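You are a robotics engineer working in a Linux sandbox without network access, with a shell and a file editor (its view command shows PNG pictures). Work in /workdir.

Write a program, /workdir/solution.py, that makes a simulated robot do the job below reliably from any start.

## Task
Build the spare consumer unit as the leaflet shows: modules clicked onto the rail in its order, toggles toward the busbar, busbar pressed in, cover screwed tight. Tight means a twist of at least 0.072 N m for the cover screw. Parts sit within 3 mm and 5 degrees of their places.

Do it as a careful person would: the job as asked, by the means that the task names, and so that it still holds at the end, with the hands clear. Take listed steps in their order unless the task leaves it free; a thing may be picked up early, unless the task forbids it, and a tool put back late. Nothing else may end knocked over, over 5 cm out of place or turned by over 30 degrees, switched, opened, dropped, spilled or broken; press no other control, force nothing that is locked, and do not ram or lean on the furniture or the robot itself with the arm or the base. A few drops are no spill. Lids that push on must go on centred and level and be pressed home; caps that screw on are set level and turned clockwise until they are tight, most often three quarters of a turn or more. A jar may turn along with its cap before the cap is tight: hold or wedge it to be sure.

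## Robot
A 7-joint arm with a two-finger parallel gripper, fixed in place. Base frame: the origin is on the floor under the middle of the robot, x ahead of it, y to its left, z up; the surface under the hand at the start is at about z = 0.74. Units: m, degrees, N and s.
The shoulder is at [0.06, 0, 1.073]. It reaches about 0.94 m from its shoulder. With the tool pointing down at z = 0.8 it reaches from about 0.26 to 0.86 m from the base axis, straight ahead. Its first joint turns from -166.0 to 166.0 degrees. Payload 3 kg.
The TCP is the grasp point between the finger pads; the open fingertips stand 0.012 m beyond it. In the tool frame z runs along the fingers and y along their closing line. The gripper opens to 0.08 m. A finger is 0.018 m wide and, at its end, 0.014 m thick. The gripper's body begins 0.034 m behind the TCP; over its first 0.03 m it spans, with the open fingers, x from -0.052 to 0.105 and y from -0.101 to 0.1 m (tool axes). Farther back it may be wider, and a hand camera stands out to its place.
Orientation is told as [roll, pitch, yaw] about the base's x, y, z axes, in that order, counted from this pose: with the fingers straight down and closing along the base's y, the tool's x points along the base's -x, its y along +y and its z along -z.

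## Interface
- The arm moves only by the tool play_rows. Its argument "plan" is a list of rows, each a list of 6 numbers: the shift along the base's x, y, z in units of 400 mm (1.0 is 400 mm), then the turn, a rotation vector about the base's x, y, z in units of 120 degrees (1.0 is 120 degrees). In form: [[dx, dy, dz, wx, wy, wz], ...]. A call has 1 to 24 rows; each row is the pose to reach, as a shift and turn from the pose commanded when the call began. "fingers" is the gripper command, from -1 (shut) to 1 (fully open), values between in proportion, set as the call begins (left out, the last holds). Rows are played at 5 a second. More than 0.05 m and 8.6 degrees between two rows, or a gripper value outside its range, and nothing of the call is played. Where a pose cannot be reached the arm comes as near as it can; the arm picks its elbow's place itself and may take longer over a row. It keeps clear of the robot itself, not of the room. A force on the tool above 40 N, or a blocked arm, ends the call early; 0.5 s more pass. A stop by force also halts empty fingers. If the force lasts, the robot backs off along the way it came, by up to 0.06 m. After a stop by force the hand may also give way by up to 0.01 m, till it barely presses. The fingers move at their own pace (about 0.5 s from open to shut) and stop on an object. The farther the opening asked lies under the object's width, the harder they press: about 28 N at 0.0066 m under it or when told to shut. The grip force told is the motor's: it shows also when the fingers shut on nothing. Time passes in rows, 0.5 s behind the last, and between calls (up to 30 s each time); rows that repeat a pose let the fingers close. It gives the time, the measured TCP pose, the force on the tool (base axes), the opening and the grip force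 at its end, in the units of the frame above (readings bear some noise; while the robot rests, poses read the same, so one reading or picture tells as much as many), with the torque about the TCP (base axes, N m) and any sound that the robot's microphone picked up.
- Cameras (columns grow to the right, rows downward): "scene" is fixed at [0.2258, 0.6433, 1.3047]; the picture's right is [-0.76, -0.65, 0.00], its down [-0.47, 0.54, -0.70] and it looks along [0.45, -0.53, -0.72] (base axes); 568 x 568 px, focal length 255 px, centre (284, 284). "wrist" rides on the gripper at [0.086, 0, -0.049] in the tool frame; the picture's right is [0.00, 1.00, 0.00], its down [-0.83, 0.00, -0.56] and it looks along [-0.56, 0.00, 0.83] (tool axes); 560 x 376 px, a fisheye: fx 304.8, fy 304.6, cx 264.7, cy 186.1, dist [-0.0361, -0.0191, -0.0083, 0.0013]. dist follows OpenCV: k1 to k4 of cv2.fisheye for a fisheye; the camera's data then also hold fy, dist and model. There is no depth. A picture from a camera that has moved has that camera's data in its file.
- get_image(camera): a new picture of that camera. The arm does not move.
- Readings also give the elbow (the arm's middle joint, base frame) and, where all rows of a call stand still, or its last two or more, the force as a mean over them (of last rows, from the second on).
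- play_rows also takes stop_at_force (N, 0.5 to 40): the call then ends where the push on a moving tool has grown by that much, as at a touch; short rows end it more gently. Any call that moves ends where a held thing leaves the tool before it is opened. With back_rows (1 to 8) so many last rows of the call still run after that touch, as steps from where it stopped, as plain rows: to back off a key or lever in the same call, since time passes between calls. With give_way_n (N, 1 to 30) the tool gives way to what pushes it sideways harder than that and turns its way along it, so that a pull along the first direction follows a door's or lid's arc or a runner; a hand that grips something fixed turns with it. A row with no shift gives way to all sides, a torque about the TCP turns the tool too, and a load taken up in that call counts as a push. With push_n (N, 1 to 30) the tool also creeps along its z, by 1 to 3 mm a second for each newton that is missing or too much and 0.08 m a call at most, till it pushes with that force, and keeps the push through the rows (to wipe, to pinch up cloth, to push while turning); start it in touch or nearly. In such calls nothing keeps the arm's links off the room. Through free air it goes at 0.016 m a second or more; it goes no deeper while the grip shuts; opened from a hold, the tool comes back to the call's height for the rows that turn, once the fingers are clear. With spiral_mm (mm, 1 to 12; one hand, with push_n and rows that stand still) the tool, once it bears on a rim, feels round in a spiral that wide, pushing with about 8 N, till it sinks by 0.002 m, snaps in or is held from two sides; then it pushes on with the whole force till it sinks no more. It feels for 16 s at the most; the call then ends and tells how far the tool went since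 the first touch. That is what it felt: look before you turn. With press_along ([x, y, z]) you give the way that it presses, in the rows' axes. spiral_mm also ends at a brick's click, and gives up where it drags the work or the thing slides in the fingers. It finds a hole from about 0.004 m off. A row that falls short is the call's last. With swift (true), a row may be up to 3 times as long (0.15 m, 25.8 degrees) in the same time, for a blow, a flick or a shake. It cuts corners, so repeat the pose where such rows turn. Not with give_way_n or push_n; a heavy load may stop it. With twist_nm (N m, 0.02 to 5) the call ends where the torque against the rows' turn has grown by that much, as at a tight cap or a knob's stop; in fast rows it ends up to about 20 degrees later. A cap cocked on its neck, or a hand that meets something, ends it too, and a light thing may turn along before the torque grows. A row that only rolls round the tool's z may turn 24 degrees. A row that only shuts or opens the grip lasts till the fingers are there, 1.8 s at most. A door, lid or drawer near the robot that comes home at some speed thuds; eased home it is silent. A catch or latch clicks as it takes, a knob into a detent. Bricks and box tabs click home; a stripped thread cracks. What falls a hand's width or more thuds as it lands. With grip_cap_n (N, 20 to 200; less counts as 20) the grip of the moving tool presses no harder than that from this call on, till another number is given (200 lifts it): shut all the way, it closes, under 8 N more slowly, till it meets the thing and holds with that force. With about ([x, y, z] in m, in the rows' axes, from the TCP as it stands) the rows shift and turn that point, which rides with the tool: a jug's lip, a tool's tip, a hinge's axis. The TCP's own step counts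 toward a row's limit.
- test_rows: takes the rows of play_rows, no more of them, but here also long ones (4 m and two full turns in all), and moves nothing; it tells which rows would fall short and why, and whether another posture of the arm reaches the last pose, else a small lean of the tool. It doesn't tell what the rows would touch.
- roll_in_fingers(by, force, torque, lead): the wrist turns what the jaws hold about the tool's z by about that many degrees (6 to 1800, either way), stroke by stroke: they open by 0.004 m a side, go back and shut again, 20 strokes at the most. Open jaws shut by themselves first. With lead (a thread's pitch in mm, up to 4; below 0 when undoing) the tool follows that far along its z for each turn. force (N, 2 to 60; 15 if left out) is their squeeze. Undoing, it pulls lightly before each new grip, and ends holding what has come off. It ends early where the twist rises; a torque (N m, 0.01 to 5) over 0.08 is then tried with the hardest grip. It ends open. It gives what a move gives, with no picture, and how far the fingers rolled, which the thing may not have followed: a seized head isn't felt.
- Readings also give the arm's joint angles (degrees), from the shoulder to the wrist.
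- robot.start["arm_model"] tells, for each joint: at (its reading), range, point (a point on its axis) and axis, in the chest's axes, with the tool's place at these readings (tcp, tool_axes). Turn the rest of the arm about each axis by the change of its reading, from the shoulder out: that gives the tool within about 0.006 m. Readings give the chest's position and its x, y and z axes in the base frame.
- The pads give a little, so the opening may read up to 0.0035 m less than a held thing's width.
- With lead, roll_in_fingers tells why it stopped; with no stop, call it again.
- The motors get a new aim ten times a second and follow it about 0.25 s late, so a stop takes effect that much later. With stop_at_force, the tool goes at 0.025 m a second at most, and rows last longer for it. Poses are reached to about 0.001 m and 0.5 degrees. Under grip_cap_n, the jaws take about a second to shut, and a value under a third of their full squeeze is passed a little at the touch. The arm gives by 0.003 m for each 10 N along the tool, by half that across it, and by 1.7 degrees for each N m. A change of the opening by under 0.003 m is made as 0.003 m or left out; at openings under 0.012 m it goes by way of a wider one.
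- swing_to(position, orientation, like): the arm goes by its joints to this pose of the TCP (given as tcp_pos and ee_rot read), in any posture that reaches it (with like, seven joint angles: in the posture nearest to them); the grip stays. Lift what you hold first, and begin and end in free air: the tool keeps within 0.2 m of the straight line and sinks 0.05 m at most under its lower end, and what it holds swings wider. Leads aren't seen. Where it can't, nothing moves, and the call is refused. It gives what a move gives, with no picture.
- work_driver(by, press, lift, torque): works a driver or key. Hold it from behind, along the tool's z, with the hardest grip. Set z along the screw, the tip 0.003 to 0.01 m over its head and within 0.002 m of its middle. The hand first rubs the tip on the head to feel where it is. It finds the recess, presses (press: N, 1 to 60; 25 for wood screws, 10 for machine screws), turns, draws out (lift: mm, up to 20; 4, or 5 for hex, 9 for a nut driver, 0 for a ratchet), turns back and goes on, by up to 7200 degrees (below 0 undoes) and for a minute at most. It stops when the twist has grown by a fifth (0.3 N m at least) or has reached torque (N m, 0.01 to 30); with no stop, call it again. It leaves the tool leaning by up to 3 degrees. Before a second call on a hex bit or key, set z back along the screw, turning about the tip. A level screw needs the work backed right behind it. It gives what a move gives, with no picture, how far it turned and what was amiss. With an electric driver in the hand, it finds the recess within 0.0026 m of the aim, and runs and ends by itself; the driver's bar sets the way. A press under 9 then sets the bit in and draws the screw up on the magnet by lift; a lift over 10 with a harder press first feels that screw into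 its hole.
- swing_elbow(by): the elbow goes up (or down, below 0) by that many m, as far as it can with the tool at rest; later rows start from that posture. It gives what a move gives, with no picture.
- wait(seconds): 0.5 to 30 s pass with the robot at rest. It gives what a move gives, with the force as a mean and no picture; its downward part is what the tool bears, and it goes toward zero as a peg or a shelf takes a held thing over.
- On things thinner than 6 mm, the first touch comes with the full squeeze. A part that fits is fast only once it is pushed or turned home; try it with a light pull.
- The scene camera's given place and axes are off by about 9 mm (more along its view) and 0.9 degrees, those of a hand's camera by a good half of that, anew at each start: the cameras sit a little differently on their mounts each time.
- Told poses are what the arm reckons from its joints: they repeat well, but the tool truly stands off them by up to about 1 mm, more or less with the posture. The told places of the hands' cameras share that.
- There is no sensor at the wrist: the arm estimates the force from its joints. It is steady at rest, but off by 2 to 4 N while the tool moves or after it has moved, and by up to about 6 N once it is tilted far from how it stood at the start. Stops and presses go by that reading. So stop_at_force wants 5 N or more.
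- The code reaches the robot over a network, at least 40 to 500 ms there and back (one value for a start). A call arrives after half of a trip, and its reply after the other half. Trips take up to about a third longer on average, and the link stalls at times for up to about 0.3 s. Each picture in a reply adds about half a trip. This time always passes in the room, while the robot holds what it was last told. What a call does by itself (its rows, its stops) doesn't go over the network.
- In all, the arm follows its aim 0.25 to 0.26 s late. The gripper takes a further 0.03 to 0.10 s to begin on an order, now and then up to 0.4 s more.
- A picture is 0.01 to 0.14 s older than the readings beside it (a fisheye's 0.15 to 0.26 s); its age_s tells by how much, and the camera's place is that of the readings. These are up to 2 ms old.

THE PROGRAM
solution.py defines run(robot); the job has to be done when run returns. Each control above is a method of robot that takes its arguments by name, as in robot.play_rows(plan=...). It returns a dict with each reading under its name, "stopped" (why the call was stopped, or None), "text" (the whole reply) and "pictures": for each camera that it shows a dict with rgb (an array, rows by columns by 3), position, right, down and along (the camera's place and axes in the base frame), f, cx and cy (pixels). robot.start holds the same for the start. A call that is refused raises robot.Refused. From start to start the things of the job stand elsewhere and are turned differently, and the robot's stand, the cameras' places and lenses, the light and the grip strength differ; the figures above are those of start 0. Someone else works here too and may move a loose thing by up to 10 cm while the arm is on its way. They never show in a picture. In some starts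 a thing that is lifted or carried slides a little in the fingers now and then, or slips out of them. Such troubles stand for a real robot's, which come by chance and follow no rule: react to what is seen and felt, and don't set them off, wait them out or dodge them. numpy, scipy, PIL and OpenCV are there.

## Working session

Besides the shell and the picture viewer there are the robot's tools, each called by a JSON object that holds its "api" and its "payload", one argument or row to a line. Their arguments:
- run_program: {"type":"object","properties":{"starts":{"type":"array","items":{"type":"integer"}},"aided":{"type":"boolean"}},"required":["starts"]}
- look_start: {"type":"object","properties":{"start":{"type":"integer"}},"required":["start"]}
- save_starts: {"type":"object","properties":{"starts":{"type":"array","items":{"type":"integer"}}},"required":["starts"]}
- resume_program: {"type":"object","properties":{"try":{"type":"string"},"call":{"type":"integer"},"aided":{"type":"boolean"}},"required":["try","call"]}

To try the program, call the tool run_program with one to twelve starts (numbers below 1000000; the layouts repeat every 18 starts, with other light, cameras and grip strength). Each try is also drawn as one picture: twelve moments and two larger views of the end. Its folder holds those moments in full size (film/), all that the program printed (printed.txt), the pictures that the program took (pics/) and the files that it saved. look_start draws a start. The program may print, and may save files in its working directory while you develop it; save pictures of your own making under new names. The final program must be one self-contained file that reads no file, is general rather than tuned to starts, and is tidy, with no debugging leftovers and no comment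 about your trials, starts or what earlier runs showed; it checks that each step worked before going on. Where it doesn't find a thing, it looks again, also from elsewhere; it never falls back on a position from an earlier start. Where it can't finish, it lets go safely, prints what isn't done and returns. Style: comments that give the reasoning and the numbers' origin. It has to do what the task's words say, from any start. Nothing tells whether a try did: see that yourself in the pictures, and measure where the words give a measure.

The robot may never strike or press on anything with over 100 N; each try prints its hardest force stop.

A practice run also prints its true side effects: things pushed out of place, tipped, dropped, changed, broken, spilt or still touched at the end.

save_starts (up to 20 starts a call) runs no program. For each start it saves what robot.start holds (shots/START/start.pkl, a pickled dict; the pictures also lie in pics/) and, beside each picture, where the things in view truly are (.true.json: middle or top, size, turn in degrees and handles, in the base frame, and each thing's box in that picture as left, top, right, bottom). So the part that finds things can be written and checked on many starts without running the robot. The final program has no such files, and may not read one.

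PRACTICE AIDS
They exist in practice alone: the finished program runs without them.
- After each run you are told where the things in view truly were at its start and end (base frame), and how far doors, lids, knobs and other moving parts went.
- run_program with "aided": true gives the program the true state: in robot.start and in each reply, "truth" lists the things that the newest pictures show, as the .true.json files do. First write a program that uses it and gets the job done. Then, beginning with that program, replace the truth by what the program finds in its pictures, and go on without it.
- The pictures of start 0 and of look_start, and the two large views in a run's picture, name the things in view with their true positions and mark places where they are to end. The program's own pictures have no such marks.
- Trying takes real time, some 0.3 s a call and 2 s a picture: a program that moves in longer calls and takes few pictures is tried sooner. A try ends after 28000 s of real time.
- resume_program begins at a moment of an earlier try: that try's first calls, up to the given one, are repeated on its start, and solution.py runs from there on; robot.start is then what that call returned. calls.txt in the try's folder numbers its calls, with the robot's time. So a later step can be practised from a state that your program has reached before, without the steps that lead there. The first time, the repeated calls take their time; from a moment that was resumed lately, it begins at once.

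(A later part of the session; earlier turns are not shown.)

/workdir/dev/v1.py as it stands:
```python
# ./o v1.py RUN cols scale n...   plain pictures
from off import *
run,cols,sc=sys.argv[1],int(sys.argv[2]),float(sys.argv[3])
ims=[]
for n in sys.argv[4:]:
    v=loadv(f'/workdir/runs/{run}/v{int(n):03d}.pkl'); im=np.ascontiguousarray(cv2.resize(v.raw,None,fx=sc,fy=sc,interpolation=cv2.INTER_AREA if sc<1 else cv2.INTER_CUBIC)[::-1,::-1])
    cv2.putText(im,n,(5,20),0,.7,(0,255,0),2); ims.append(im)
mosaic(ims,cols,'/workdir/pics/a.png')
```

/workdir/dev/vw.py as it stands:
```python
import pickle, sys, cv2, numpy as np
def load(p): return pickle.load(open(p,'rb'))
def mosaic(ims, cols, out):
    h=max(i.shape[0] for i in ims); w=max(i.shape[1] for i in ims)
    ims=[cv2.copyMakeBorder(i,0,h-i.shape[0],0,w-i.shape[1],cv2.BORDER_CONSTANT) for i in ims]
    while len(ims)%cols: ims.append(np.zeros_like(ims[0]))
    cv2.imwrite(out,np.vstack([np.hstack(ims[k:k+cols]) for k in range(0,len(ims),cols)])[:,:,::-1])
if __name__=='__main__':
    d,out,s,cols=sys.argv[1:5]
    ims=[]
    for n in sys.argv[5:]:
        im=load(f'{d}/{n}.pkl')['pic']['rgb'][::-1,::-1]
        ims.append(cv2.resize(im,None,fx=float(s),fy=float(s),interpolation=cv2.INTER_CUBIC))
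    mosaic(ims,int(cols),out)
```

```bash
cd /workdir; sed -n 238,274p runs/047_start98/log.txt | cut -c1-220; cat src/g_hand.py
```

```text
[927s v102]   press True (0.7,90.8,6.4) up[0.0, 0.0, 1.0] yaw0.0 F [-0.5  0.4  1.5]
[930s v102] DONE mount_module blank module catches 9
[934s v103] move busbar (-208.9,47.7,1.4) up[-0.94, 0.1, 0.34] yaw73.6 (-199.9,43.4,16.9) y-16 p30 -> (-203.4,50.0,-0.6) up[-0.47, -0.0, 0.88] yaw0.0 (-206.6,50.0,17.5) y-0 p-12 w28 cost 3.7 
[940s v104]   measure busbar 2 0.87 (-208.6,47.8,0.3) up[-0.96, 0.1, 0.25] yaw73.5
[940s v104] take False w 0.0395
[940s v104] move busbar (-208.6,47.8,0.3) up[-0.96, 0.1, 0.25] yaw73.5 (-198.3,43.2,14.8) y-16 p35 -> (-203.4,50.0,-0.6) up[-0.47, -0.0, 0.88] yaw0.0 (-206.6,50.0,17.5) y-0 p-12 w28 cost 4.9 
[945s v105]   measure busbar 3 0.83 (-208.8,48.0,-0.4) up[-0.98, 0.1, 0.17] yaw73.5
[945s v105] take False w 0.0395
[945s v105] move busbar (-208.8,48.0,-0.4) up[-0.98, 0.1, 0.17] yaw73.5 (-197.2,43.2,13.5) y-17 p30 -> (-203.4,300.0,-0.6) up[-0.47, -0.0, 0.88] yaw0.0 (-206.9,300.0,17.8) y-0 p-22 w28 cost 5.3 
[954s v106]   feel False (-197.6,43.1,18.6) y-16 p28 F [-0.6  0.5 -1.2]
[958s v106]   feel True (-198.6,43.1,13.8) y-16 p29 F [ 0.3  0.8 -1.4]
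[961s v106]   lowered (-208.7,48.0,0.5) up[-0.98, 0.1, 0.19] yaw73.5 (-197.4,42.4,14.9) y-16 p29
[962s v107]   sighting [ 2.9  0.5 -0.1] [ 0.  -6.4 -0.5]
[964s v107] take True w 0.0268
[968s v108]   sighting [1.7 0.8 0.5] [ 0.  -4.6 -0.5]
[968s v108] inspect [-0.  0. -0.] [0. 0. 0.]
[975s v108]   feel True (-209.2,300.6,-10.3) up[-0.47, 0.0, 0.88] yaw0.1 F [-0.6  0.6  1.9]
[981s v109]   measure busbar 1 0.22 (-203.8,300.8,-0.6) up[-0.47, 0.0, 0.88] yaw0.2
[981s v109] move busbar (-203.8,300.8,-0.6) up[-0.47, 0.0, 0.88] yaw0.2 (-204.9,300.8,18.4) y0 p3 -> (-35.0,9.3,54.7) up[-0.0, -0.0, 1.0] yaw0.0 (-44.8,9.3,71.0) y0 p-25 w28 cost 0.3 FINAL
[986s v110]   measure busbar 2 0.5 (-205.6,301.3,-1.5) up[-0.68, -0.0, 0.74] yaw-0.1
[986s v110] take False w 0.0397
[986s v110] move busbar (-205.6,301.3,-1.5) up[-0.68, -0.0, 0.74] yaw-0.1 (-201.9,301.3,17.2) y-0 p17 -> (-35.0,9.3,54.7) up[-0.0, -0.0, 1.0] yaw0.0 (-44.8,9.3,71.0) y0 p-25 w28 cost 0.4 FINAL
[990s v111]   measure busbar 3 0.52 (-205.5,301.3,-1.6) up[-0.68, -0.0, 0.74] yaw-0.0
[994s v111]   feel False (-201.0,301.5,17.1) y-0 p18 F [-0.2 -0.6 -1. ]
[998s v111]   lowered (-205.5,301.3,-1.6) up[-0.68, -0.0, 0.74] yaw-0.0 (-201.3,301.4,17.1) y-0 p18
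[999s v112]   sighting [-0.6  0.5  0.6] [-0.3  1.4 -0.5]
[1001s v112] take True w 0.0268
[1003s v112]     ! stopped in row 4: the held thing left the tool; the commanded pose is now the measured one F [-0.8 -0.2 -0.5] w 0.0 q [111.2, 36.7, -23.0, 97.2, 27.7, 63.1, 29.9]
[1003s v112] move TROUBLE stopped in row 4: the held thing left the tool; the commanded pose is now the measured one
[1003s v112] travel TROUBLE stopped in row 4: the held thing left the tool; the commanded pose is now the measured one
[1003s v112] mount_busbar TROUBLE stopped in row 4: the held thing left the tool; the commanded pose is now the measured one
[1003s v112] mount_next TROUBLE stopped in row 4: the held thing left the tool; the commanded pose is now the measured one
[1023s v117] find busbar 0.59 (-204.6,301.8,-2.5) up[-0.9, 0.0, -0.44] yaw-89.9
[1023s v117] freed
[1038s v120]   measure busbar 3 0.61 (-204.5,301.5,-2.3) up[-0.89, 0.01, -0.47] yaw-89.9
[1038s v120] next_move TROUBLE there is no way to take the busbar
[1038s v120] mount_next TROUBLE there is no way to take the busbar


# ---------------------------------------------------------------------------- taking and putting

TOUCH = 6        # N; the force reading drifts by up to 4 N while the arm moves
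# How far a held thing may be off in the tool's frame: the pads centre it and square it up.
HELD = np.array([0.004, 0.0003, 0.004, 0.01, 0.1, 0.01])


def spots(reach_x, reach_y, step):
    """Offsets that fill an ellipse, from its middle outward."""
    offsets = grid(max(reach_x, reach_y), step)[:, :2]
    sizes = np.hypot(*(offsets / (reach_x, reach_y)).T)
    return offsets[np.argsort(sizes, kind="stable")[:np.sum(sizes <= 1)]]


def squared_up(in_hand, planned):
    """A part's pose in the tool's frame once the pads have centred it and turned its faces
    parallel to them, which leaves only its shifts along them and its turn between them."""
    error = in_hand @ inverse(planned)
    return shift(error[0, 3], 0, error[2, 3]) @ turn(Y, np.degrees(rotation_between(planned, in_hand)[1])) @ planned


class Hand:
    """Takes parts, carries them and puts them down."""

    def __init__(self, bench):
        self.bench, self.arm = bench, bench.arm
        self.move, self.seen = None, None

    def tool_for(self, where):
        """The tool's pose that puts the held part there."""
        return where @ inverse(self.bench.in_hand)

    @property
    def held_pose(self):
        return self.arm.pose @ self.bench.in_hand

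    def holds(self):
        """The pads give by up to 3.5 mm, also round a screw's shank."""
        grip = self.move.grip
        least = 1.5 * MM if grip.rough else grip.width - 3.5 * MM
        return least < self.arm.opening < grip.width + 2 * MM and self.arm.reply["finger_force"] > 5

    def check_hold(self):
        if not self.holds():
            raise Trouble(f"the {self.bench.held.name} is not in the fingers")

    def feel(self, goal, force=TOUCH, step=0.003):
        """Goes toward a pose until the tool touches something; tells whether it did. The force
        reading may stop it in free air, so a stop counts only if 2 mm more won't move it."""
        arm, touched = self.arm, False
        way = unit(goal[:3, 3] - arm.aim[:3, 3])
        for _ in range(6):
            stopped = arm.play(arm.line(arm.aim, goal, step), stop_at_force=force)
            arm.aim = here = arm.pose
            if stopped:
                arm.play([pose(2 * MM * way) @ here] * 2)
                touched = (arm.pose - here)[:3, 3] @ way < 0.8 * MM
                arm.play([arm.pose])
            if self.bench.held:
                self.check_hold()
            if touched or not stopped or (goal - arm.pose)[:3, 3] @ way < 0:
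                break
        return touched

    def rise(self, height):
        self.arm.move(shift(z=height) @ self.arm.aim, step=0.015)

    def fetch(self, part, park=False):
        """Brings the part into a grip in which it can be mounted, and tells whether it is so. With
        park, or if modules have to come off the rail for it, it is left on a free place instead."""
        bench, mover, views = self.bench, part, None
        for _ in range(24):
            views = views or bench.locate(mover)
            if mover is bench.busbar and self.topple(mover):
                views = bench.locate(mover)
            anchor = bench.frame if part is bench.driver else bench.base.pose
            goals = [] if park else part.spun(anchor @ part.place)
            row = [module for module in bench.modules if module.mounted and bench.in_base(part) and not bench.busbar.mounted]
            move = next_move(self.arm.joints, part, goals, bench.things(), bench.frame, row)
            park = park or move.part.mounted
            if move.part is not mover:
                mover, views = move.part, None
            elif self.take(move, views):
                if move.final:
                    part.place = inverse(anchor) @ move.goal
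                    return True
                self.put(move.goal)
                if park and mover is part:
                    return False
                mover, views = part, None
        raise Trouble(f"the {part.name} can't be brought into a good grip")

    def topple(self, busbar):
        """A busbar may stand on its tab, from where no grip lays it flat. It is then pushed over
        with the shut fingers, their ends 10 mm over the ground; tells whether it was."""
        bench, arm = self.bench, self.arm
        if abs(busbar.pose[2, 2]) < 0.97 or bench.in_base(busbar):
            return False
        level = pose(busbar.middle) @ turn(Z, bearing(busbar.pose[:3, 0]))
        starts, ends = ([grip for side in BOTH for grip in both_ways((side * x, 0, 10), -Z, Y, 0, 0, 0)] for x in (19, -2))
        planner = Planner(arm.joints, busbar, bench.things(busbar), bench.frame)
        costs = planner.costs([level], starts)[0] + planner.costs([level], ends)[0]
        if not np.isfinite(costs.min()):
            return False
        start, end = (level @ grips[costs.argmin()].tool for grips in (starts, ends))
        arm.grip(0)
        bench.travel(shift(z=0.04) @ start)
        if not self.feel(start, step=0.005):
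            self.feel(end, step=0.005)
            way = unit((end - start)[:3, 3])  # over the tab's edge, its middle goes 17 mm on and 9 mm down
            busbar.pose = nudged(busbar.pose, np.r_[0.017 * way - 0.009 * Z, np.pi / 2 * np.cross(Z, way)], busbar.middle)
        self.rise(0.04)
        return True

    def take(self, move, views):
        """Takes the part, unless a last look from just above shows that the plan is stale."""
        bench, arm, part, grip = self.bench, self.arm, move.part, move.grip
        part.pose, self.move = move.start, move
        arm.grip(grip.width + 2 * grip.room)
        try:
            bench.travel(shift(z=0.05) @ part.pose @ grip.tool)
            if forearm_room(arm.joints, Relief(bench.things(), bench.frame), [arm.reply["joint angles"]]) < 0.045:
                raise NoWay("the forearm would come down on something")
        except NoWay:
            part.failures += [part.pose @ grip.tool] * 3
            return False
        views.append(bench.snap())
        if not bench.measure(part, views):
            raise Trouble(f"the {part.name} has moved")
        moved, degrees = part.middle - carry(move.start, part.shape.middle), gap(part.pose, move.start)[1]
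        if np.linalg.norm(moved) > 3 * MM or degrees > (10 if part.shape is SCREW else 4) and not grip.rough:
            return False
        if grip.rough:  # there is no room to go anywhere else
            part.pose = move.start
        self.lower_to(part, grip)
        if part.home is None:
            part.home = part.pose
        arm.grip(0)
        part.mounted = False
        if not self.holds():
            raise Trouble(f"the fingers missed the {part.name}")
        bench.held, bench.in_hand = part, squared_up(inverse(arm.pose) @ part.pose, inverse(grip.tool))
        if not part.shape.round and not grip.rough:
            self.seen = self.sighting(bench.in_hand)
            if self.seen is None:
                self.let_go()
                raise Trouble(f"the {part.name} isn't in the fingers as planned")
        self.rise(0.03)
        self.check_hold()
        return True

    def lower_to(self, part, grip):
        """Brings the open fingers down round a part. The pictures tell heights only to 1.5 mm,
        so fingers that are to come nearer to the ground than that feel for it."""
        bench, arm, tool = self.bench, self.arm, part.pose @ grip.tool
        spare = Relief(bench.things(part), bench.frame).clearance(tool, fingers(arm.opening), 0)[0]
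        arm.move(shift(z=0.035) @ tool)
        near = spare < 1.5 * MM
        if self.feel(shift(z=0.005 * near) @ tool, TOUCH + 1, 0.005) \
                or near and self.feel(shift(z=-0.004) @ tool, TOUCH + 1, 0.0015):
            higher = arm.pose[2, 3] + min(spare, MM) - tool[2, 3]
            if higher > 3 * MM:
                raise Trouble(f"the fingers met something on their way to the {part.name}")
            if near:
                part.pose = shift(z=higher) @ part.pose
            tool = shift(z=higher) @ tool
        arm.settle(tool)

    def sighting(self, guess, view=None):
        """The held part's pose in the tool's frame as a picture shows it, or None."""
        bench = self.bench
        view, others, tool = view or bench.snap(), bench.things(), self.arm.pose
        fits = []
        for tilt in (0, 0, -6, 6, -14, 14, -25, 25):
            trial = bench.held.placed(tool @ turn(Y, tilt) @ guess)
            if fits:  # it isn't where it was
                slide(trial, [view], others, grid(0.012, 0.001, tool[:3, 0], tool[:3, 2]))
            share = fit([trial], [view], others, (8, 6, 4, 3, 2, 2), HELD, tool[:3, :3])
            fits.append((share, inverse(tool) @ trial.pose))
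            if fits[0][0] > 0.5:
                break
        merit, seen = max(fits, key=lambda f: f[0])
        return seen if merit > 0.3 else None

    def differ(self, a, b, view):
        """Whether two poses of the held part differ by more than a fit's scatter. A slide along
        the pads shows in the picture's rows, where that scatter stays under 3 pixels."""
        a, b = (carry(view.tool @ m, self.bench.held.shape.edges) for m in (a, b))
        rows = np.abs(view.project(a) - view.project(b))[view.sees(a), 1]
        return rows.mean() > 3 and np.linalg.norm(a - b, axis=1).mean() > 1.5 * MM

    def inspect(self):
        """Looks whether the part has slid in the fingers, and gives the view. From so near, a fit
        is off by up to 2 mm along the line of sight, but by the same each time: its change counts."""
        bench = self.bench
        self.check_hold()
        view = bench.snap()
        if bench.held.shape.round or self.move.grip.rough:
            return view
        seen = self.sighting(self.seen, view)
        if seen is None:
            raise Trouble(f"it is unclear how the {bench.held.name} sits in the fingers")
        if self.differ(self.seen, seen, view) and self.differ(bench.in_hand, seen, view):
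            # A first picture that is further off than that was spoilt, or the part had already moved.
            before = bench.in_hand if self.differ(bench.in_hand, self.seen, view) else self.seen
            bench.in_hand, self.seen = seen @ inverse(before) @ bench.in_hand, seen
        return view

    def press(self, most):
        """Presses straight down from a touch until something snaps, then eases off. The arm
        springs sideways under load, so the aim gives way to the side force that this makes."""
        arm = self.arm
        snaps, zero = arm.heard["snap"], arm.force
        for depth in [4, 2.5] + [1.5] * 10:
            aside = np.clip((arm.force - zero)[:2], -5, 5) * 0.2 * MM
            arm.play([shift(*aside, -depth * MM) @ arm.aim] * 2)
            if arm.heard["snap"] > snaps or arm.force[2] > most:
                break
        arm.play([arm.pose] * 2)
        return arm.heard["snap"] > snaps

    def touch(self, point, yaw):
        """Feels for a point from above with the shut fingers; gives how much higher it is."""
        tool = tool_pose(point + FINGERTIP * Z, yaw)
        self.arm.grip(0)
        self.bench.travel(shift(z=0.015) @ tool)
        self.feel(shift(z=-0.008) @ tool, step=0.002)
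        return self.arm.pose[2, 3] - tool[2, 3]

    def poke(self, point, yaw, most):
        """Presses on a point from above with the shut fingers."""
        if self.touch(point, yaw) > -5 * MM:
            self.press(most)
        self.rise(0.02)

    def let_go(self, where=None):
        self.bench.held.pose = self.held_pose if where is None else where
        self.arm.grip(self.move.grip.width + 2 * self.move.grip.room)
        self.bench.held = None
        self.rise(0.05)

    def put(self, where, inspect=True):
        """Sets the held part down on a free place."""
        self.bench.travel(shift(z=0.03) @ self.tool_for(where), spare=0.02 * self.move.grip.rough)
        if inspect:
            self.inspect()
        tool = self.tool_for(where)
        self.arm.move(shift(z=0.028) @ tool)
        self.feel(shift(z=-0.015 if self.move.grip.rough else -0.005) @ tool)
        self.let_go(None if self.move.grip.rough else where)

    def set_down_here(self):
        arm = self.arm
        arm.aim = arm.pose
        if self.bench.held and self.holds():
            self.feel(shift(z=self.bench.frame[2, 3] + BENCH - arm.pose[2, 3]) @ arm.pose, step=0.005)
            self.let_go()

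    def free(self):
        """After trouble: ends with empty fingers well above the bench. A part that is still
        held is set down; one that has slipped out is looked for."""
        bench, arm, move = self.bench, self.arm, self.move
        arm.play([arm.pose] * 2)
        arm.aim = arm.pose
        if move:
            move.part.failures.append((move.goal if bench.held and self.holds() else move.start) @ move.grip.tool)
        if bench.held and self.holds():
            planner = Planner(arm.joints, bench.held, bench.things(), bench.frame)
            places = [move.start] + planner.free_places()
            try:
                self.put(places[planner.costs(places, [move.grip]).argmin()], inspect=False)
            except Trouble:
                self.set_down_here()
        lost, last_seen = bench.held, bench.held and bench.held.placed(self.held_pose).middle
        bench.held = self.move = None
        if arm.opening > 2 * MM and arm.reply["finger_force"] > 5:  # they have shut on something unplanned
            arm.grip(arm.opening + 0.008)
        if bench.frame is not None:
            arm.play(arm.line(arm.aim, shift(z=max(0, bench.frame[2, 3] + 0.17 - arm.aim[2, 3])) @ arm.aim, 0.015))
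            arm.aim = arm.pose
        if lost:
            bench.search(lost, last_seen)
```

```bash
cd /workdir; export OMP_NUM_THREADS=1; ./o v1.py 047_start98 3 1 109 110 111 112 113 120; cat dev/off.py; cat dev/t15.py
```

```text
"""offline access to the library and to saved views"""
import glob, pickle, sys, time
exec(''.join(open(f).read() for f in sorted(glob.glob('/workdir/src/[a-z]_*.py'))))
from vw import mosaic
def loadv(path, mount=None):
    d = pickle.load(open(path, 'rb')); p = dict(d['pic']); p['rgb'] = cv2.imdecode(p['jpg'], 1)
    if mount is None: mount = Mount(); mount.error = d['mount']
    v = View(p, d['tool'], d['opening'], mount); v.d = d; v.raw = p['rgb']; return v
def draw(v, things, sc=1.5, others=(), crop=None, color=(255,0,255)):
    im = cv2.resize(v.raw, None, fx=sc, fy=sc, interpolation=cv2.INTER_CUBIC); U=[]
    for t in things:
        if t.pose is None: continue
        uv = v.outline(t, [o for o in (*others,*things) if o is not t and o.pose is not None])[1]; U.append(uv)
        for u in (uv+.5)*sc-.5: cv2.circle(im,(int(u[0]*16),int(u[1]*16)),9,color,-1,cv2.LINE_AA,4)
    if crop and U and len(U:=np.vstack(U)):
        a=np.maximum(U.min(0)-crop,0)*sc; b=(U.max(0)+crop)*sc; im=im[int(a[1]):int(b[1]),int(a[0]):int(b[0])]
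    return np.ascontiguousarray(im[::-1, ::-1])

def loadrun(k, first=-17, last=None):
    fs = sorted(glob.glob(f'/workdir/data/{k}/v*.pkl'))
    d = pickle.load(open(fs[-1], 'rb')); m = Mount(); m.error = d['mount']
    return [loadv(f, m) for f in fs[first:last]], d['base']

def setwhite(views, B):
    base = Thing('base', BASE, B); w = []
    for v in views:
        px, pa = v.faces(base, ()); w.append(v.sample(v.rgb, v.project(px[pa == 'white'])))
    w = np.vstack(w); w = w[w.max(1) < 248]
    views[0].mount.white = np.median(w / w[:, 1:2], 0) * np.percentile(w[:, 1], 80)
def tell(t, B):
    if t.pose is None: return 'none'
    l = inverse(B) @ t.pose; m = carry(l, t.shape.middle) * 1000
    return f"({m[0]:.1f},{m[1]:.1f},{m[2]:.1f}) up{np.round(l[2,:3],2).tolist()} yaw{bearing(l[:3,0] if abs(l[2,0])<.7 else l[:3,1]):.0f}"

S={n:module_shape(*a) for n,a in dict(red=(1,'red','black'),green=(1,'green','black'),blue=(1,'blue','black'),yellow=(1,'yellow','black'),main=(2,'white','red'),safety=(2,'grey','black'),blank=(1,'black',None)).items()}
S.update(cover=COVER,driver=DRIVER,busbar=BUSBAR,base=BASE,board=BOARD,leaflet=LEAFLET,screw=SCREW)
def loadworld(k):
    views,B=loadrun(k,-17,None); th,e,w=pickle.load(open(f'/workdir/data/things{k}.pkl','rb'))
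    views[0].mount.error=e; views[0].mount.white=w
    return views,[Thing(n,S[n],p) for n,p in th],th[0][1]
def joints(k): return Joints(pickle.load(open(f'/workdir/shots/{k}/start.pkl','rb')))
def tellmove(m,B,shape):
    if m is None: return None
    def one(p):
        t=inverse(B)@p@m.grip.tool
        return f"{tell(Thing('',shape,p),B)} tool yaw {wrap(tool_yaw(t)):.0f} pitch {np.degrees(np.arcsin(t[2,0])):.0f}"
    return f"{one(m.start)} -> {one(m.goal)} w{m.grip.width*1000:.0f} {'FINAL' if m.final else ''}"

class FakeArm:
    def __init__(s,k=0):
        s.robot=type('R',(),{})(); s.robot.start=pickle.load(open(f'/workdir/shots/{k}/start.pkl','rb'))
        s.joints=Joints(s.robot.start); s.pose=s.aim=read_pose(s.robot.start); s.opening=.08; s.reply=s.robot.start
def loadstate(run,n):
    """bench as it was at picture n of a run, and the picture"""
    k=int(run.split('start')[1])%18
    d=pickle.load(open(f'/workdir/runs/{run}/v{n:03d}.pkl','rb'))
    b=Bench(FakeArm(k)); b.mount.error=d['mount']; b.mount.white=d['white']; b.base.pose=d['base']; b.board.pose=d.get('board',d['base']); b.leaflet.pose=d['leaflet']
    for t,(nm,p,m) in zip(b.loose+b.screws,d['things']): t.pose,t.mounted=p,m
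    b.in_hand=d['in_hand']; b.arm.pose=b.arm.aim=d['tool']; b.arm.opening=d['opening']
    if d['held'] is not None: b.held=(b.loose+b.screws)[d['held']]
    return b,loadv(f'/workdir/runs/{run}/v{n:03d}.pkl',b.mount)


def run(robot):
    arm, b, hand = resume(robot, '044_start92', 116)
    job = Job(hand); arm.heard['snap'] = 9
    b.busbar.failures.append(np.eye(4))
    job.attempt(job.mount_next)
    print('mounted', b.busbar.mounted)
```

View /workdir/pics/a.png

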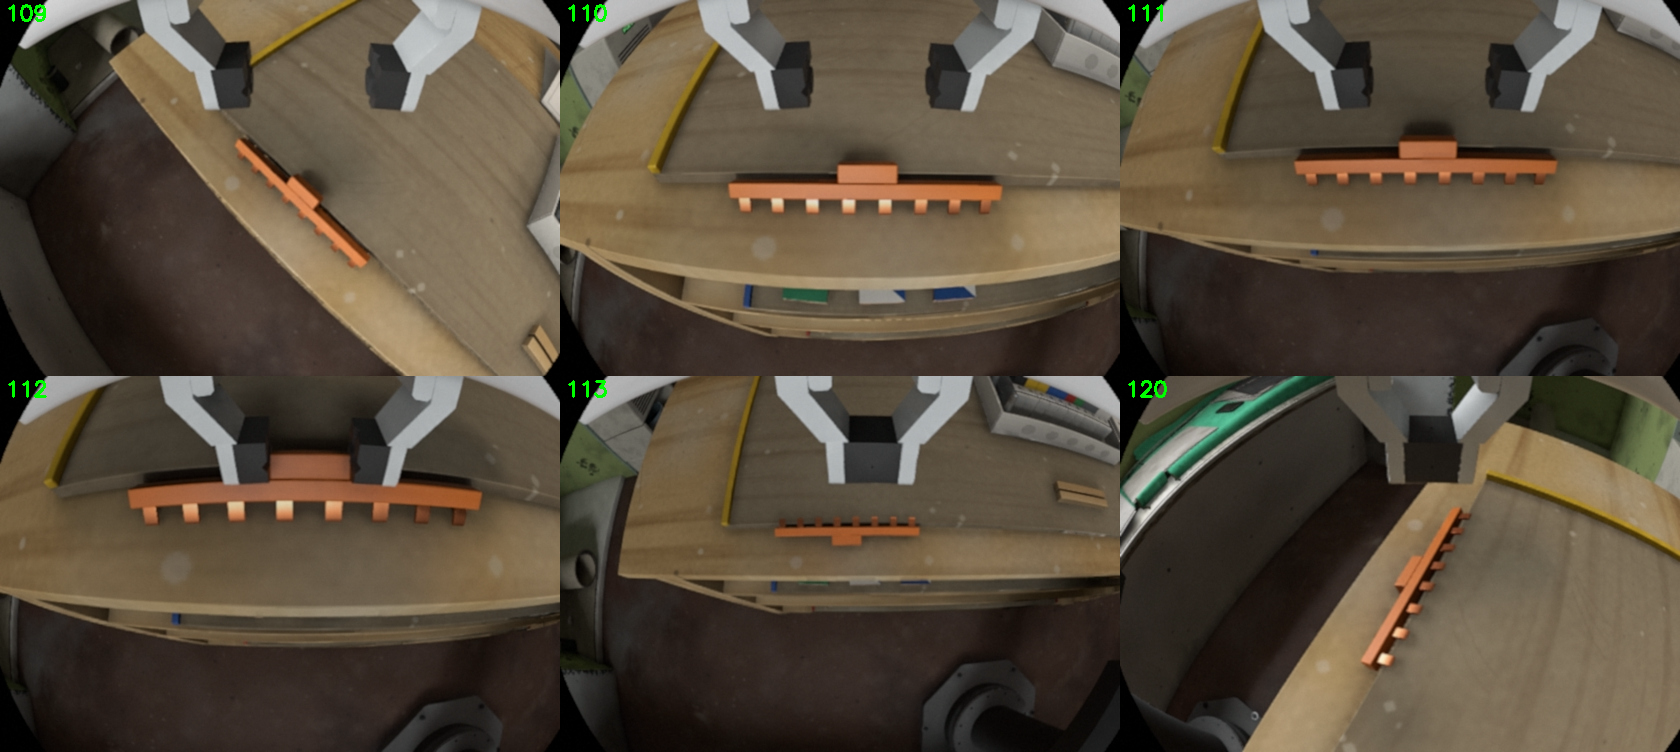

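```bash
cd /workdir; cat src/f_bench.py
```

```text
# ---------------------------------------------------------------------------- the bench

# The leaflet's row from right to left, which is also the order of its steps: name, units
# of width, and the paints of nose and toggle.
ROW = [("main switch", 2, "white", "red"), ("safety switch", 2, "grey", "black"),
       ("green breaker", 1, "green", "black"), ("red breaker", 1, "red", "black"),
       *[("blue breaker", 1, "blue", "black")] * 2, *[("yellow breaker", 1, "yellow", "black")] * 2,
       ("blank module", 1, "black", None)]

# Views that cover the board and the bench beside it, from sides that see between the
# modules: x and y of the target, distance, heading and dip.
SURVEY = [(-0.08, -0.36, 0.3, 0, 80), (-0.1, -0.18, 0.3, 0, 85), (-0.12, 0, 0.28, 0, 85),
          (-0.1, 0.16, 0.28, 0, 85), (-0.04, 0.3, 0.3, 0, 80), (-0.02, 0.38, 0.3, 40, 70),
          (0.03, 0.27, 0.27, 90, 65), (-0.16, 0.05, 0.25, 90, 70), (-0.16, -0.2, 0.25, -70, 70),
          (0.1, -0.3, 0.25, -70, 80), (0.16, -0.07, 0.35, 0, 50)]
BENCH_ENDS = [(x, 0.48 * side, 0.3, 50 * side, 70) for side in BOTH for x in (-0.12, 0.08)]
# And views of one spot, with x and y counted from it.
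AROUND = [(-0.05, 0, 0.28, 0, 78), (0, -0.06, 0.28, -60, 78), (0.04, 0, 0.28, 0, 78), (0, 0.06, 0.28, 70, 78),
          (0, 0, 0.25, 30, 55)]


class Bench:
    """What is known of the things on the bench, and the looking that finds it out."""

    def __init__(self, arm):
        self.arm, self.mount = arm, Mount()
        picture = arm.robot.start["pictures"]["wrist"]
        self.camera = inverse(arm.pose) @ View(picture, arm.pose, arm.opening, self.mount).told
        self.base, self.board = Thing("base", BASE), Thing("board", BOARD)
        self.leaflet = Thing("leaflet", LEAFLET)
        self.modules, edge = [], -5.5 * PITCH
        for name, units, nose, toggle in ROW:
            shape = module_shape(units, nose, toggle)
            self.modules.append(Part(name, shape, shift(0, edge + units * PITCH / 2, SEAT), module_grips(shape)))
            edge += units * PITCH
        self.busbar = Part("busbar", BUSBAR, shift(-0.0355, PITCH / 2, 0.0418), busbar_grips(), spins=(0, 180))
        self.cover = Part("cover", COVER, shift(z=POST_TOP - 0.0337), cover_grips())
        # A screw is let go with its tip 5 mm into the cover.
        self.screws = [Part("cover screw", SCREW, shift(0, side * POST_Y, PLATE + 0.013), screw_grips(), range(0, 360, 5))
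                       for side in BOTH]
        self.driver = Part("screwdriver", DRIVER, pose(CORNER + 0.012 * Y) @ turn(X, -57), driver_grips(), (0, 180))
        self.stack = [*self.modules, self.busbar, self.cover]  # in the order of the leaflet's steps
        # Large and coloured things first: each that is found rules out guesses for the rest.
        self.loose = [self.cover, self.driver, *self.modules[2:8], *self.modules[:2], self.modules[8], self.busbar]
        self.held, self.in_hand = None, None

    def things(self, *but):
        """All that has a known place outside the hand."""
        return [t for t in (self.base, self.board, self.leaflet, *self.loose, *self.screws)
                if t.pose is not None and t is not self.held and t not in but]

    @property
    def frame(self):
        return self.board.pose if self.board.pose is not None else self.base.pose

    @property
    def heading(self):
        return bearing(self.frame[:3, 0])

    @property
    def grounds(self):
        """What a screw may lie on, besides the bench."""
        return [self.board] + [self.cover] * self.cover.mounted

    def at(self, x=0.0, y=0.0, z=0.0):
        """A point of the board frame."""
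        return carry(self.frame, (x, y, z))

    def in_base(self, part):
        """Whether a part lies in or on the base."""
        points = carry(inverse(self.base.pose) @ part.pose, part.shape.skin)
        return (np.abs(points[:, :2]) < BASE.high[:2]).all(1).mean() > 0.05

    def cloud(self):
        """Points on all that rides on the tool."""
        load = [carry(self.in_hand, self.held.shape.skin[::2])] if self.held else []
        return np.vstack([HAND, fingers(self.arm.opening), *load])

    def travel(self, goal, spare=0.0):
        """Goes to a pose by the lowest route that is clear and within reach. Low, because
        a thing that slips from the fingers should not fall far."""
        arm = self.arm
        if self.frame is None:
            return arm.move(*arm.route(goal, 0), step=0.045)
        relief, cloud = Relief(self.things(), self.frame), self.cloud()
        # What has not been found yet may stand as high as a module on its end.
        lowest = 0.12 if any(part.pose is None for part in self.loose) else 0.06
        # Only a goal near the gap in the last joint's range may be reached from either side.
        ways = (False, True)[:1 + (abs(arm.joints.roll_for(goal) - arm.joints.limits[6].mean()) > 150)]
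        if abs(arm.reply["joint angles"][2]) > 50:  # the elbow has swung out
            arm.lift_elbow()
        heights = self.frame[2, 3] + lowest + np.array([0, 3, 6, 9, 13, 18, 25]) / 100
        for drawn_in, other_way, height in itertools.product((False, True), ways, heights):
            route = arm.route(goal, height, other_way, drawn_in)
            across = [route[0]] + [m for a, b in zip(route, route[1:-1]) for m in arm.line(a, b, 0.02)]
            if relief.clearance(across, cloud, 8).min() > 0.012 + spare and arm.reaches(route):
                return arm.move(*route, step=0.03 if self.held else 0.045)
        raise NoWay("the arm has no clear way there")

    def snap(self):
        picture = self.arm.listen(self.arm.robot.get_image(camera="wrist"))["pictures"]["wrist"]
        return View(picture, self.arm.pose, self.arm.opening, self.mount)

    def tool_to_see(self, target, distance, yaw, dip):
        """The tool's pose from which the camera looks at the target along a heading,
        dipped by so many degrees under the horizontal."""
        own_dip = np.degrees(np.arcsin(self.camera[2, 2]))
        tool = tool_pose((0, 0, 0), yaw, dip - own_dip)
        camera = tool @ self.camera
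        return pose(target - distance * camera[:3, 2] - camera[:3, 3]) @ tool

    def look(self, target, distance, yaw, dip, unhidden=False):
        """A picture from as near to the asked side as the arm has room and reaches with ease,
        and if so asked, from where nothing hides the target."""
        wishes = sorted(itertools.product((0, -15, 15, -30, 30, -50, 50, -75, 75, -110, 110, -145, 145),
                                          (0, -8, -16, -24, -32), (0, 30, 70)),
                        key=lambda w: abs(w[0]) + 2 * abs(w[1]) + w[2])
        tools = np.array([self.tool_to_see(target, distance + far * MM, yaw + a, max(40, dip + b))
                          for a, b, far in wishes])
        if self.frame is None:
            ease = self.arm.joints.solve(tools)[1]
        else:
            relief = Relief(self.things(), self.frame)
            ease = np.where(relief.clearance(tools, self.cloud(), 15) > 0.015,
                            arm_ease(self.arm.joints, relief, tools), -1)
        if unhidden:
            sight = Relief(self.things(*self.screws), self.frame).clearance(
                tools @ self.camera, np.outer(np.arange(0.02, distance - 0.012, 0.003), Z), 4)
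            ease = np.where(sight > 0, ease, np.minimum(ease, 2))
        for _ in range(4):
            best = np.argmax(np.minimum(ease, 10))
            if ease[best] < 2:
                break
            try:
                self.travel(tools[best])
                return self.snap()
            except NoWay:
                ease[[abs(a - wishes[best][0]) < 25 for a, _, _ in wishes]] = -1
        raise NoWay("the arm has no room to look")

    def find_board(self):
        """Looks down from high up, first where the hand stands and then further round."""
        ahead = bearing(self.arm.pose[:3, 3])
        for swing in (0, 35, -35, -70, 70, -105, 105):
            azimuth = np.clip(ahead + swing, -120, 120)
            base = find_base(self.look(carry(turn(Z, azimuth), (0.6, 0, 0.75)), 0.42, azimuth, 72))
            if base:
                self.base.pose = base.pose
                return
        raise Trouble("the unit's base is nowhere to be seen")

    def calibrate(self):
        """The base is fixed, so views of it from all round tell both where it is and how
        the camera sits: turning the hand shows the offset across the tool, tilting it the
        offset along the tool. Each view differs little enough from the last to be matched."""
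        sightings = []
        for yaw, dip, distance in ((0, 80, 0.27), (0, 48, 0.24), (45, 66, 0.24), (90, 56, 0.22),
                                   (100, 88, 0.24), (150, 80, 0.25), (-60, 60, 0.24)):
            view = self.look(self.at(z=0.02), distance, self.heading + yaw, dip)
            # First the base alone is laid into the new picture; its edges found there
            # are then within the joint fit's reach.
            seen = self.base.placed(self.frame)
            slide(seen, [view], (), grid(0.012, 0.001, *view.pose[:3, :2].T))
            fit([seen], [view], reaches=(5, 4, 3, 2, 1.5))
            sightings.append((view, inverse(view.pose) @ seen.pose))
            self._solve_mount(sightings)
        views = [view for view, _ in sightings]
        if fit([self.base], views, reaches=(2, 1.5, 1.5), give=LEVEL, mount=self.mount) < 0.5:
            raise Trouble("the pictures of the base don't agree")
        # The base's lit faces tell how the camera renders white.
        whites = np.vstack([view.sample(view.rgb, view.project(points[paints == "white"]))
                            for view in views for points, paints in [view.faces(self.base, ())]])
        whites = whites[whites.max(1) < 248]
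        self.mount.white = np.median(whites / whites[:, 1:2], 0) * np.percentile(whites[:, 1], 80)
        return views

    def _solve_mount(self, sightings):
        corners = np.array(list(itertools.product(*zip(BASE.low, BASE.high))))

        def misses(x):
            self.mount.error = x[:6]
            self.base.pose = pose(x[6:9]) @ turn(Z, x[9])
            apart = [carry(view.pose @ seen, corners) - carry(self.frame, corners) for view, seen in sightings]
            return np.r_[np.ravel(apart) / MM, x[:6] / MOUNT_SPREAD]

        start = np.r_[self.mount.error, self.frame[:3, 3], self.heading]
        misses(least_squares(misses, start, loss="soft_l1", x_scale="jac").x)

    def survey(self, wishes):
        views = []
        for x, y, distance, yaw, dip in wishes:
            with contextlib.suppress(NoWay):
                views.append(self.look(self.at(x, y), distance, self.heading + yaw, dip))
        return views or [self.snap()]

    def get_to_know(self):
        """Finds the board, calibrates the camera and finds all that lies about."""
        self.board.pose = None
        self.find_board()
        close = self.calibrate()
        self.board.pose = self.base.pose
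        views = self.survey(SURVEY)
        # The long board fixes the heading better than the base alone can.
        fit([self.base, self.board], close + views, reaches=(5, 4, 3, 2, 1.5, 1.5), give=LEVEL, mount=self.mount)
        self.leaflet.pose = find_leaflet(views, self.things(self.leaflet), self.frame)[1]
        self.seek(views, (-0.28, 0.2, -0.52, 0.52))
        self.seek_screws(views + close, (-0.24, 0.16, -0.52, 0.52), self.screws)

    def align(self, view):
        """The base slides when it is pushed with 12 N, and the arm's reckoning is off by up to
        1 mm with its posture. So each part is aimed at the unit as its last picture shows it."""
        shown = self.cover if self.cover.mounted else self.base
        others = self.things(shown) + ([self.held.placed(view.tool @ self.in_hand)] if self.held else [])
        fits = []
        for reach in (0, 0.015, 0.11):
            trial = shown.placed(shown.pose)
            slide(trial, [view], others, grid(reach, max(MM, reach / 50)))
            # A fit from further off has to be clearly better.
            fits.append((fit([trial], [view], others, (4, 3, 2, 1.5), RESTING) - 0.05 * len(fits), trial.pose))
            if fits[-1][0] > 0.5:
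                break
        share, where = max(fits, key=lambda f: f[0])
        if share < 0.35:
            raise Trouble("the unit isn't where it was")
        moved = where @ inverse(shown.pose)
        for thing in self.things():
            if thing is self.base or getattr(thing, "mounted", False):
                thing.pose = moved @ thing.pose

    def close_ups(self, point):
        return CloseUps(point, self.grounds, self.things(*self.grounds, *self.screws))

    def examine(self, point):
        """Looks from near at a point where a screw may lie: (merit, pose, views). Two views
        will do for one that clearly lies or stands; which way up a leaning one is takes more."""
        close, merit, where, views = self.close_ups(point), 0.0, None, []
        for yaw, dip in ((0, 82), (75, 62), (-75, 62), (130, 70)):
            with contextlib.suppress(NoWay):
                view = self.look(close.point, 0.14, bearing(point) + yaw, dip, unhidden=True)
                if close.add(view):
                    views.append(view)
                    merit, where = close.screw()
                    plain = abs(where[2, 2] - SCREW.rests[0][2, 2]) < 0.01 or abs(where[2, 2]) > 0.999
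                    if merit < min(0.6, 0.25 + 0.15 * len(views)) or len(views) > 1 and merit > 0.75 and plain:
                        break
        return merit, where, views

    def seek_screws(self, views, area, screws):
        """Tries to find, by what these views show, those of the screws that have no known place."""
        for speck in find_specks(views, self.things(), Relief(self.grounds, self.frame), area):
            missing = [screw for screw in screws if screw.pose is None]
            if missing and all(np.linalg.norm(s.middle - speck) > 0.015 for s in self.screws if s.pose is not None):
                merit, where, _ = self.examine(speck)
                if merit > missing[0].least_merit:
                    missing[0].pose = where

    def measure(self, part, views):
        """Measures a part anew that is about where it was; tells whether it is there."""
        if part.shape is SCREW:
            close = self.close_ups(part.middle)
            if not [close.add(view) for view in views][-1]:
                return True
            # The newest picture was taken in the posture that is to grip, and shares its error.
            merit, where = close.polish(close.screw()[1], (0, 1), first=-1)
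            there = merit > 0.45
        else:
            trial, others = part.placed(part.pose), self.things(part)
            merit, where = measure(trial, views, others, self.frame), trial.pose
            if merit < 0.5 and not part.shape.round:  # from afar, one way of leaning looks much like another
                fits = [(0.8 * merit, where) for merit, where in rolled_fits(part, views, others, self.frame)]
                merit, where = max([(merit, where), *fits], key=lambda f: f[0])
            if part in self.modules:  # end for end, a module differs only in its toggle and its slot
                trial = part.placed(where @ turn(Z, 180))
                merit, where = max((merit, where), (0.85 * measure(trial, views, others, self.frame), trial.pose),
                                   key=lambda f: f[0])
            there = merit > part.least_merit
        if there:
            part.pose = min(part.spun(where), key=lambda m: gap(m, part.pose)[1])
        return there

    def seek(self, views, area, spot=None):
        """Tries to find in these views whatever has no known place: in an area of the ground, and
        near a spot also on top of other things. Among so many poses, false fits reach 0.3."""
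        plan = Plan(views, self.frame, area, 0.003)
        for part in self.loose:
            if part.pose is None:
                merit, where = find(part, plan, self.things())
                if merit < 0.55 and spot is not None:
                    tumbled = find_tumbled(part, views, self.things(), self.frame, spot)
                    merit, where = tumbled if tumbled[0] > max(merit, 0.33) else (merit, where)
                if merit > part.least_merit:
                    # The cover is to go on the way round that it lies.
                    backward = part is self.cover and where[:3, 0] @ self.frame[:3, 0] < 0
                    part.pose = where @ turn(Z, 180 * backward)

    def review(self, views, but=(), wanted=None):
        """Checks the loose things that the views show well; gives those that are gone. Small
        changes are taken for the fit's error, except in the one that is wanted."""
        gone = []
        for part in self.loose:
            if part.pose is None or part.mounted or part is self.held or part in but:
                continue
            others = self.things(part)
            points = carry(part.pose, part.shape.skin[::3])
            if max(view.sees(points, others).mean() for view in views) > 0.7:
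                trial = part.placed(part.pose)
                if measure(trial, views, others, self.frame) > part.least_merit:
                    if part is wanted or gap(trial.pose, part.pose)[0] > 2 * MM:
                        part.pose = trial.pose
                elif fit([part.placed(part.pose)], views, others, (3, 2, 1.5), RESTING) < 0.55:
                    gone.append(part)  # glare may spoil its paints, but not its edges
        return gone

    def search(self, part, last_seen):
        """Looks for a part that isn't where it was: round that spot first, then over the whole
        bench, and at last from near at each piece of it."""
        def around(x, y):
            return self.survey([(x + dx, y + dy, *side) for dx, dy, *side in AROUND]), \
                (x - 0.17, x + 0.17, y - 0.17, y + 0.17), self.at(x, y)

        def sweeps(x, y):
            yield around(x, y)
            yield self.survey(SURVEY + BENCH_ENDS), (-0.26, 0.3, -0.61, 0.61), None
            pieces = itertools.product((-0.14, 0.04), (0, 0.2, -0.2, 0.42, -0.42))
            yield from itertools.starmap(around, sorted(pieces, key=lambda p: np.hypot(p[0] - x, p[1] - y)))

        part.pose = None
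        for views, area, spot in sweeps(*carry(inverse(self.frame), last_seen)[:2]):
            for other in self.review(views):
                other.pose = None
            self.seek(views, area, spot)
            if part.shape is SCREW:
                self.seek_screws(views, area, [part])
            if part.pose is not None:
                return self.seek(views, area, spot)  # it may have hidden another one
        raise Lost(f"the {part.name} is nowhere to be seen")

    def locate(self, part):
        """Makes sure of a part and its neighbours in fresh views, which it gives."""
        sought = []
        for _ in range(4):
            if part.pose is None:
                self.search(part, self.at())
            views = [self.look(part.middle, 0.23, bearing(part.middle), 72)]
            for yaw in (-70, 70) if part.failures and part.shape is not SCREW else ():
                with contextlib.suppress(NoWay):  # from above alone it may have been seen wrongly
                    views.append(self.look(part.middle, 0.2, bearing(part.middle) + yaw, 52))
            gone = self.review(views, sought, part)
            if part.shape is SCREW and not gone:
                merit, where, views = self.examine(part.middle)
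                if merit > part.least_merit:
                    part.pose = where
                else:
                    gone = [part]
            if not gone:
                return views
            sought += gone
            for missed in gone:
                if missed.pose is not None:
                    self.search(missed, missed.middle)
        raise Trouble(f"the things round the {part.name} are unclear")
```

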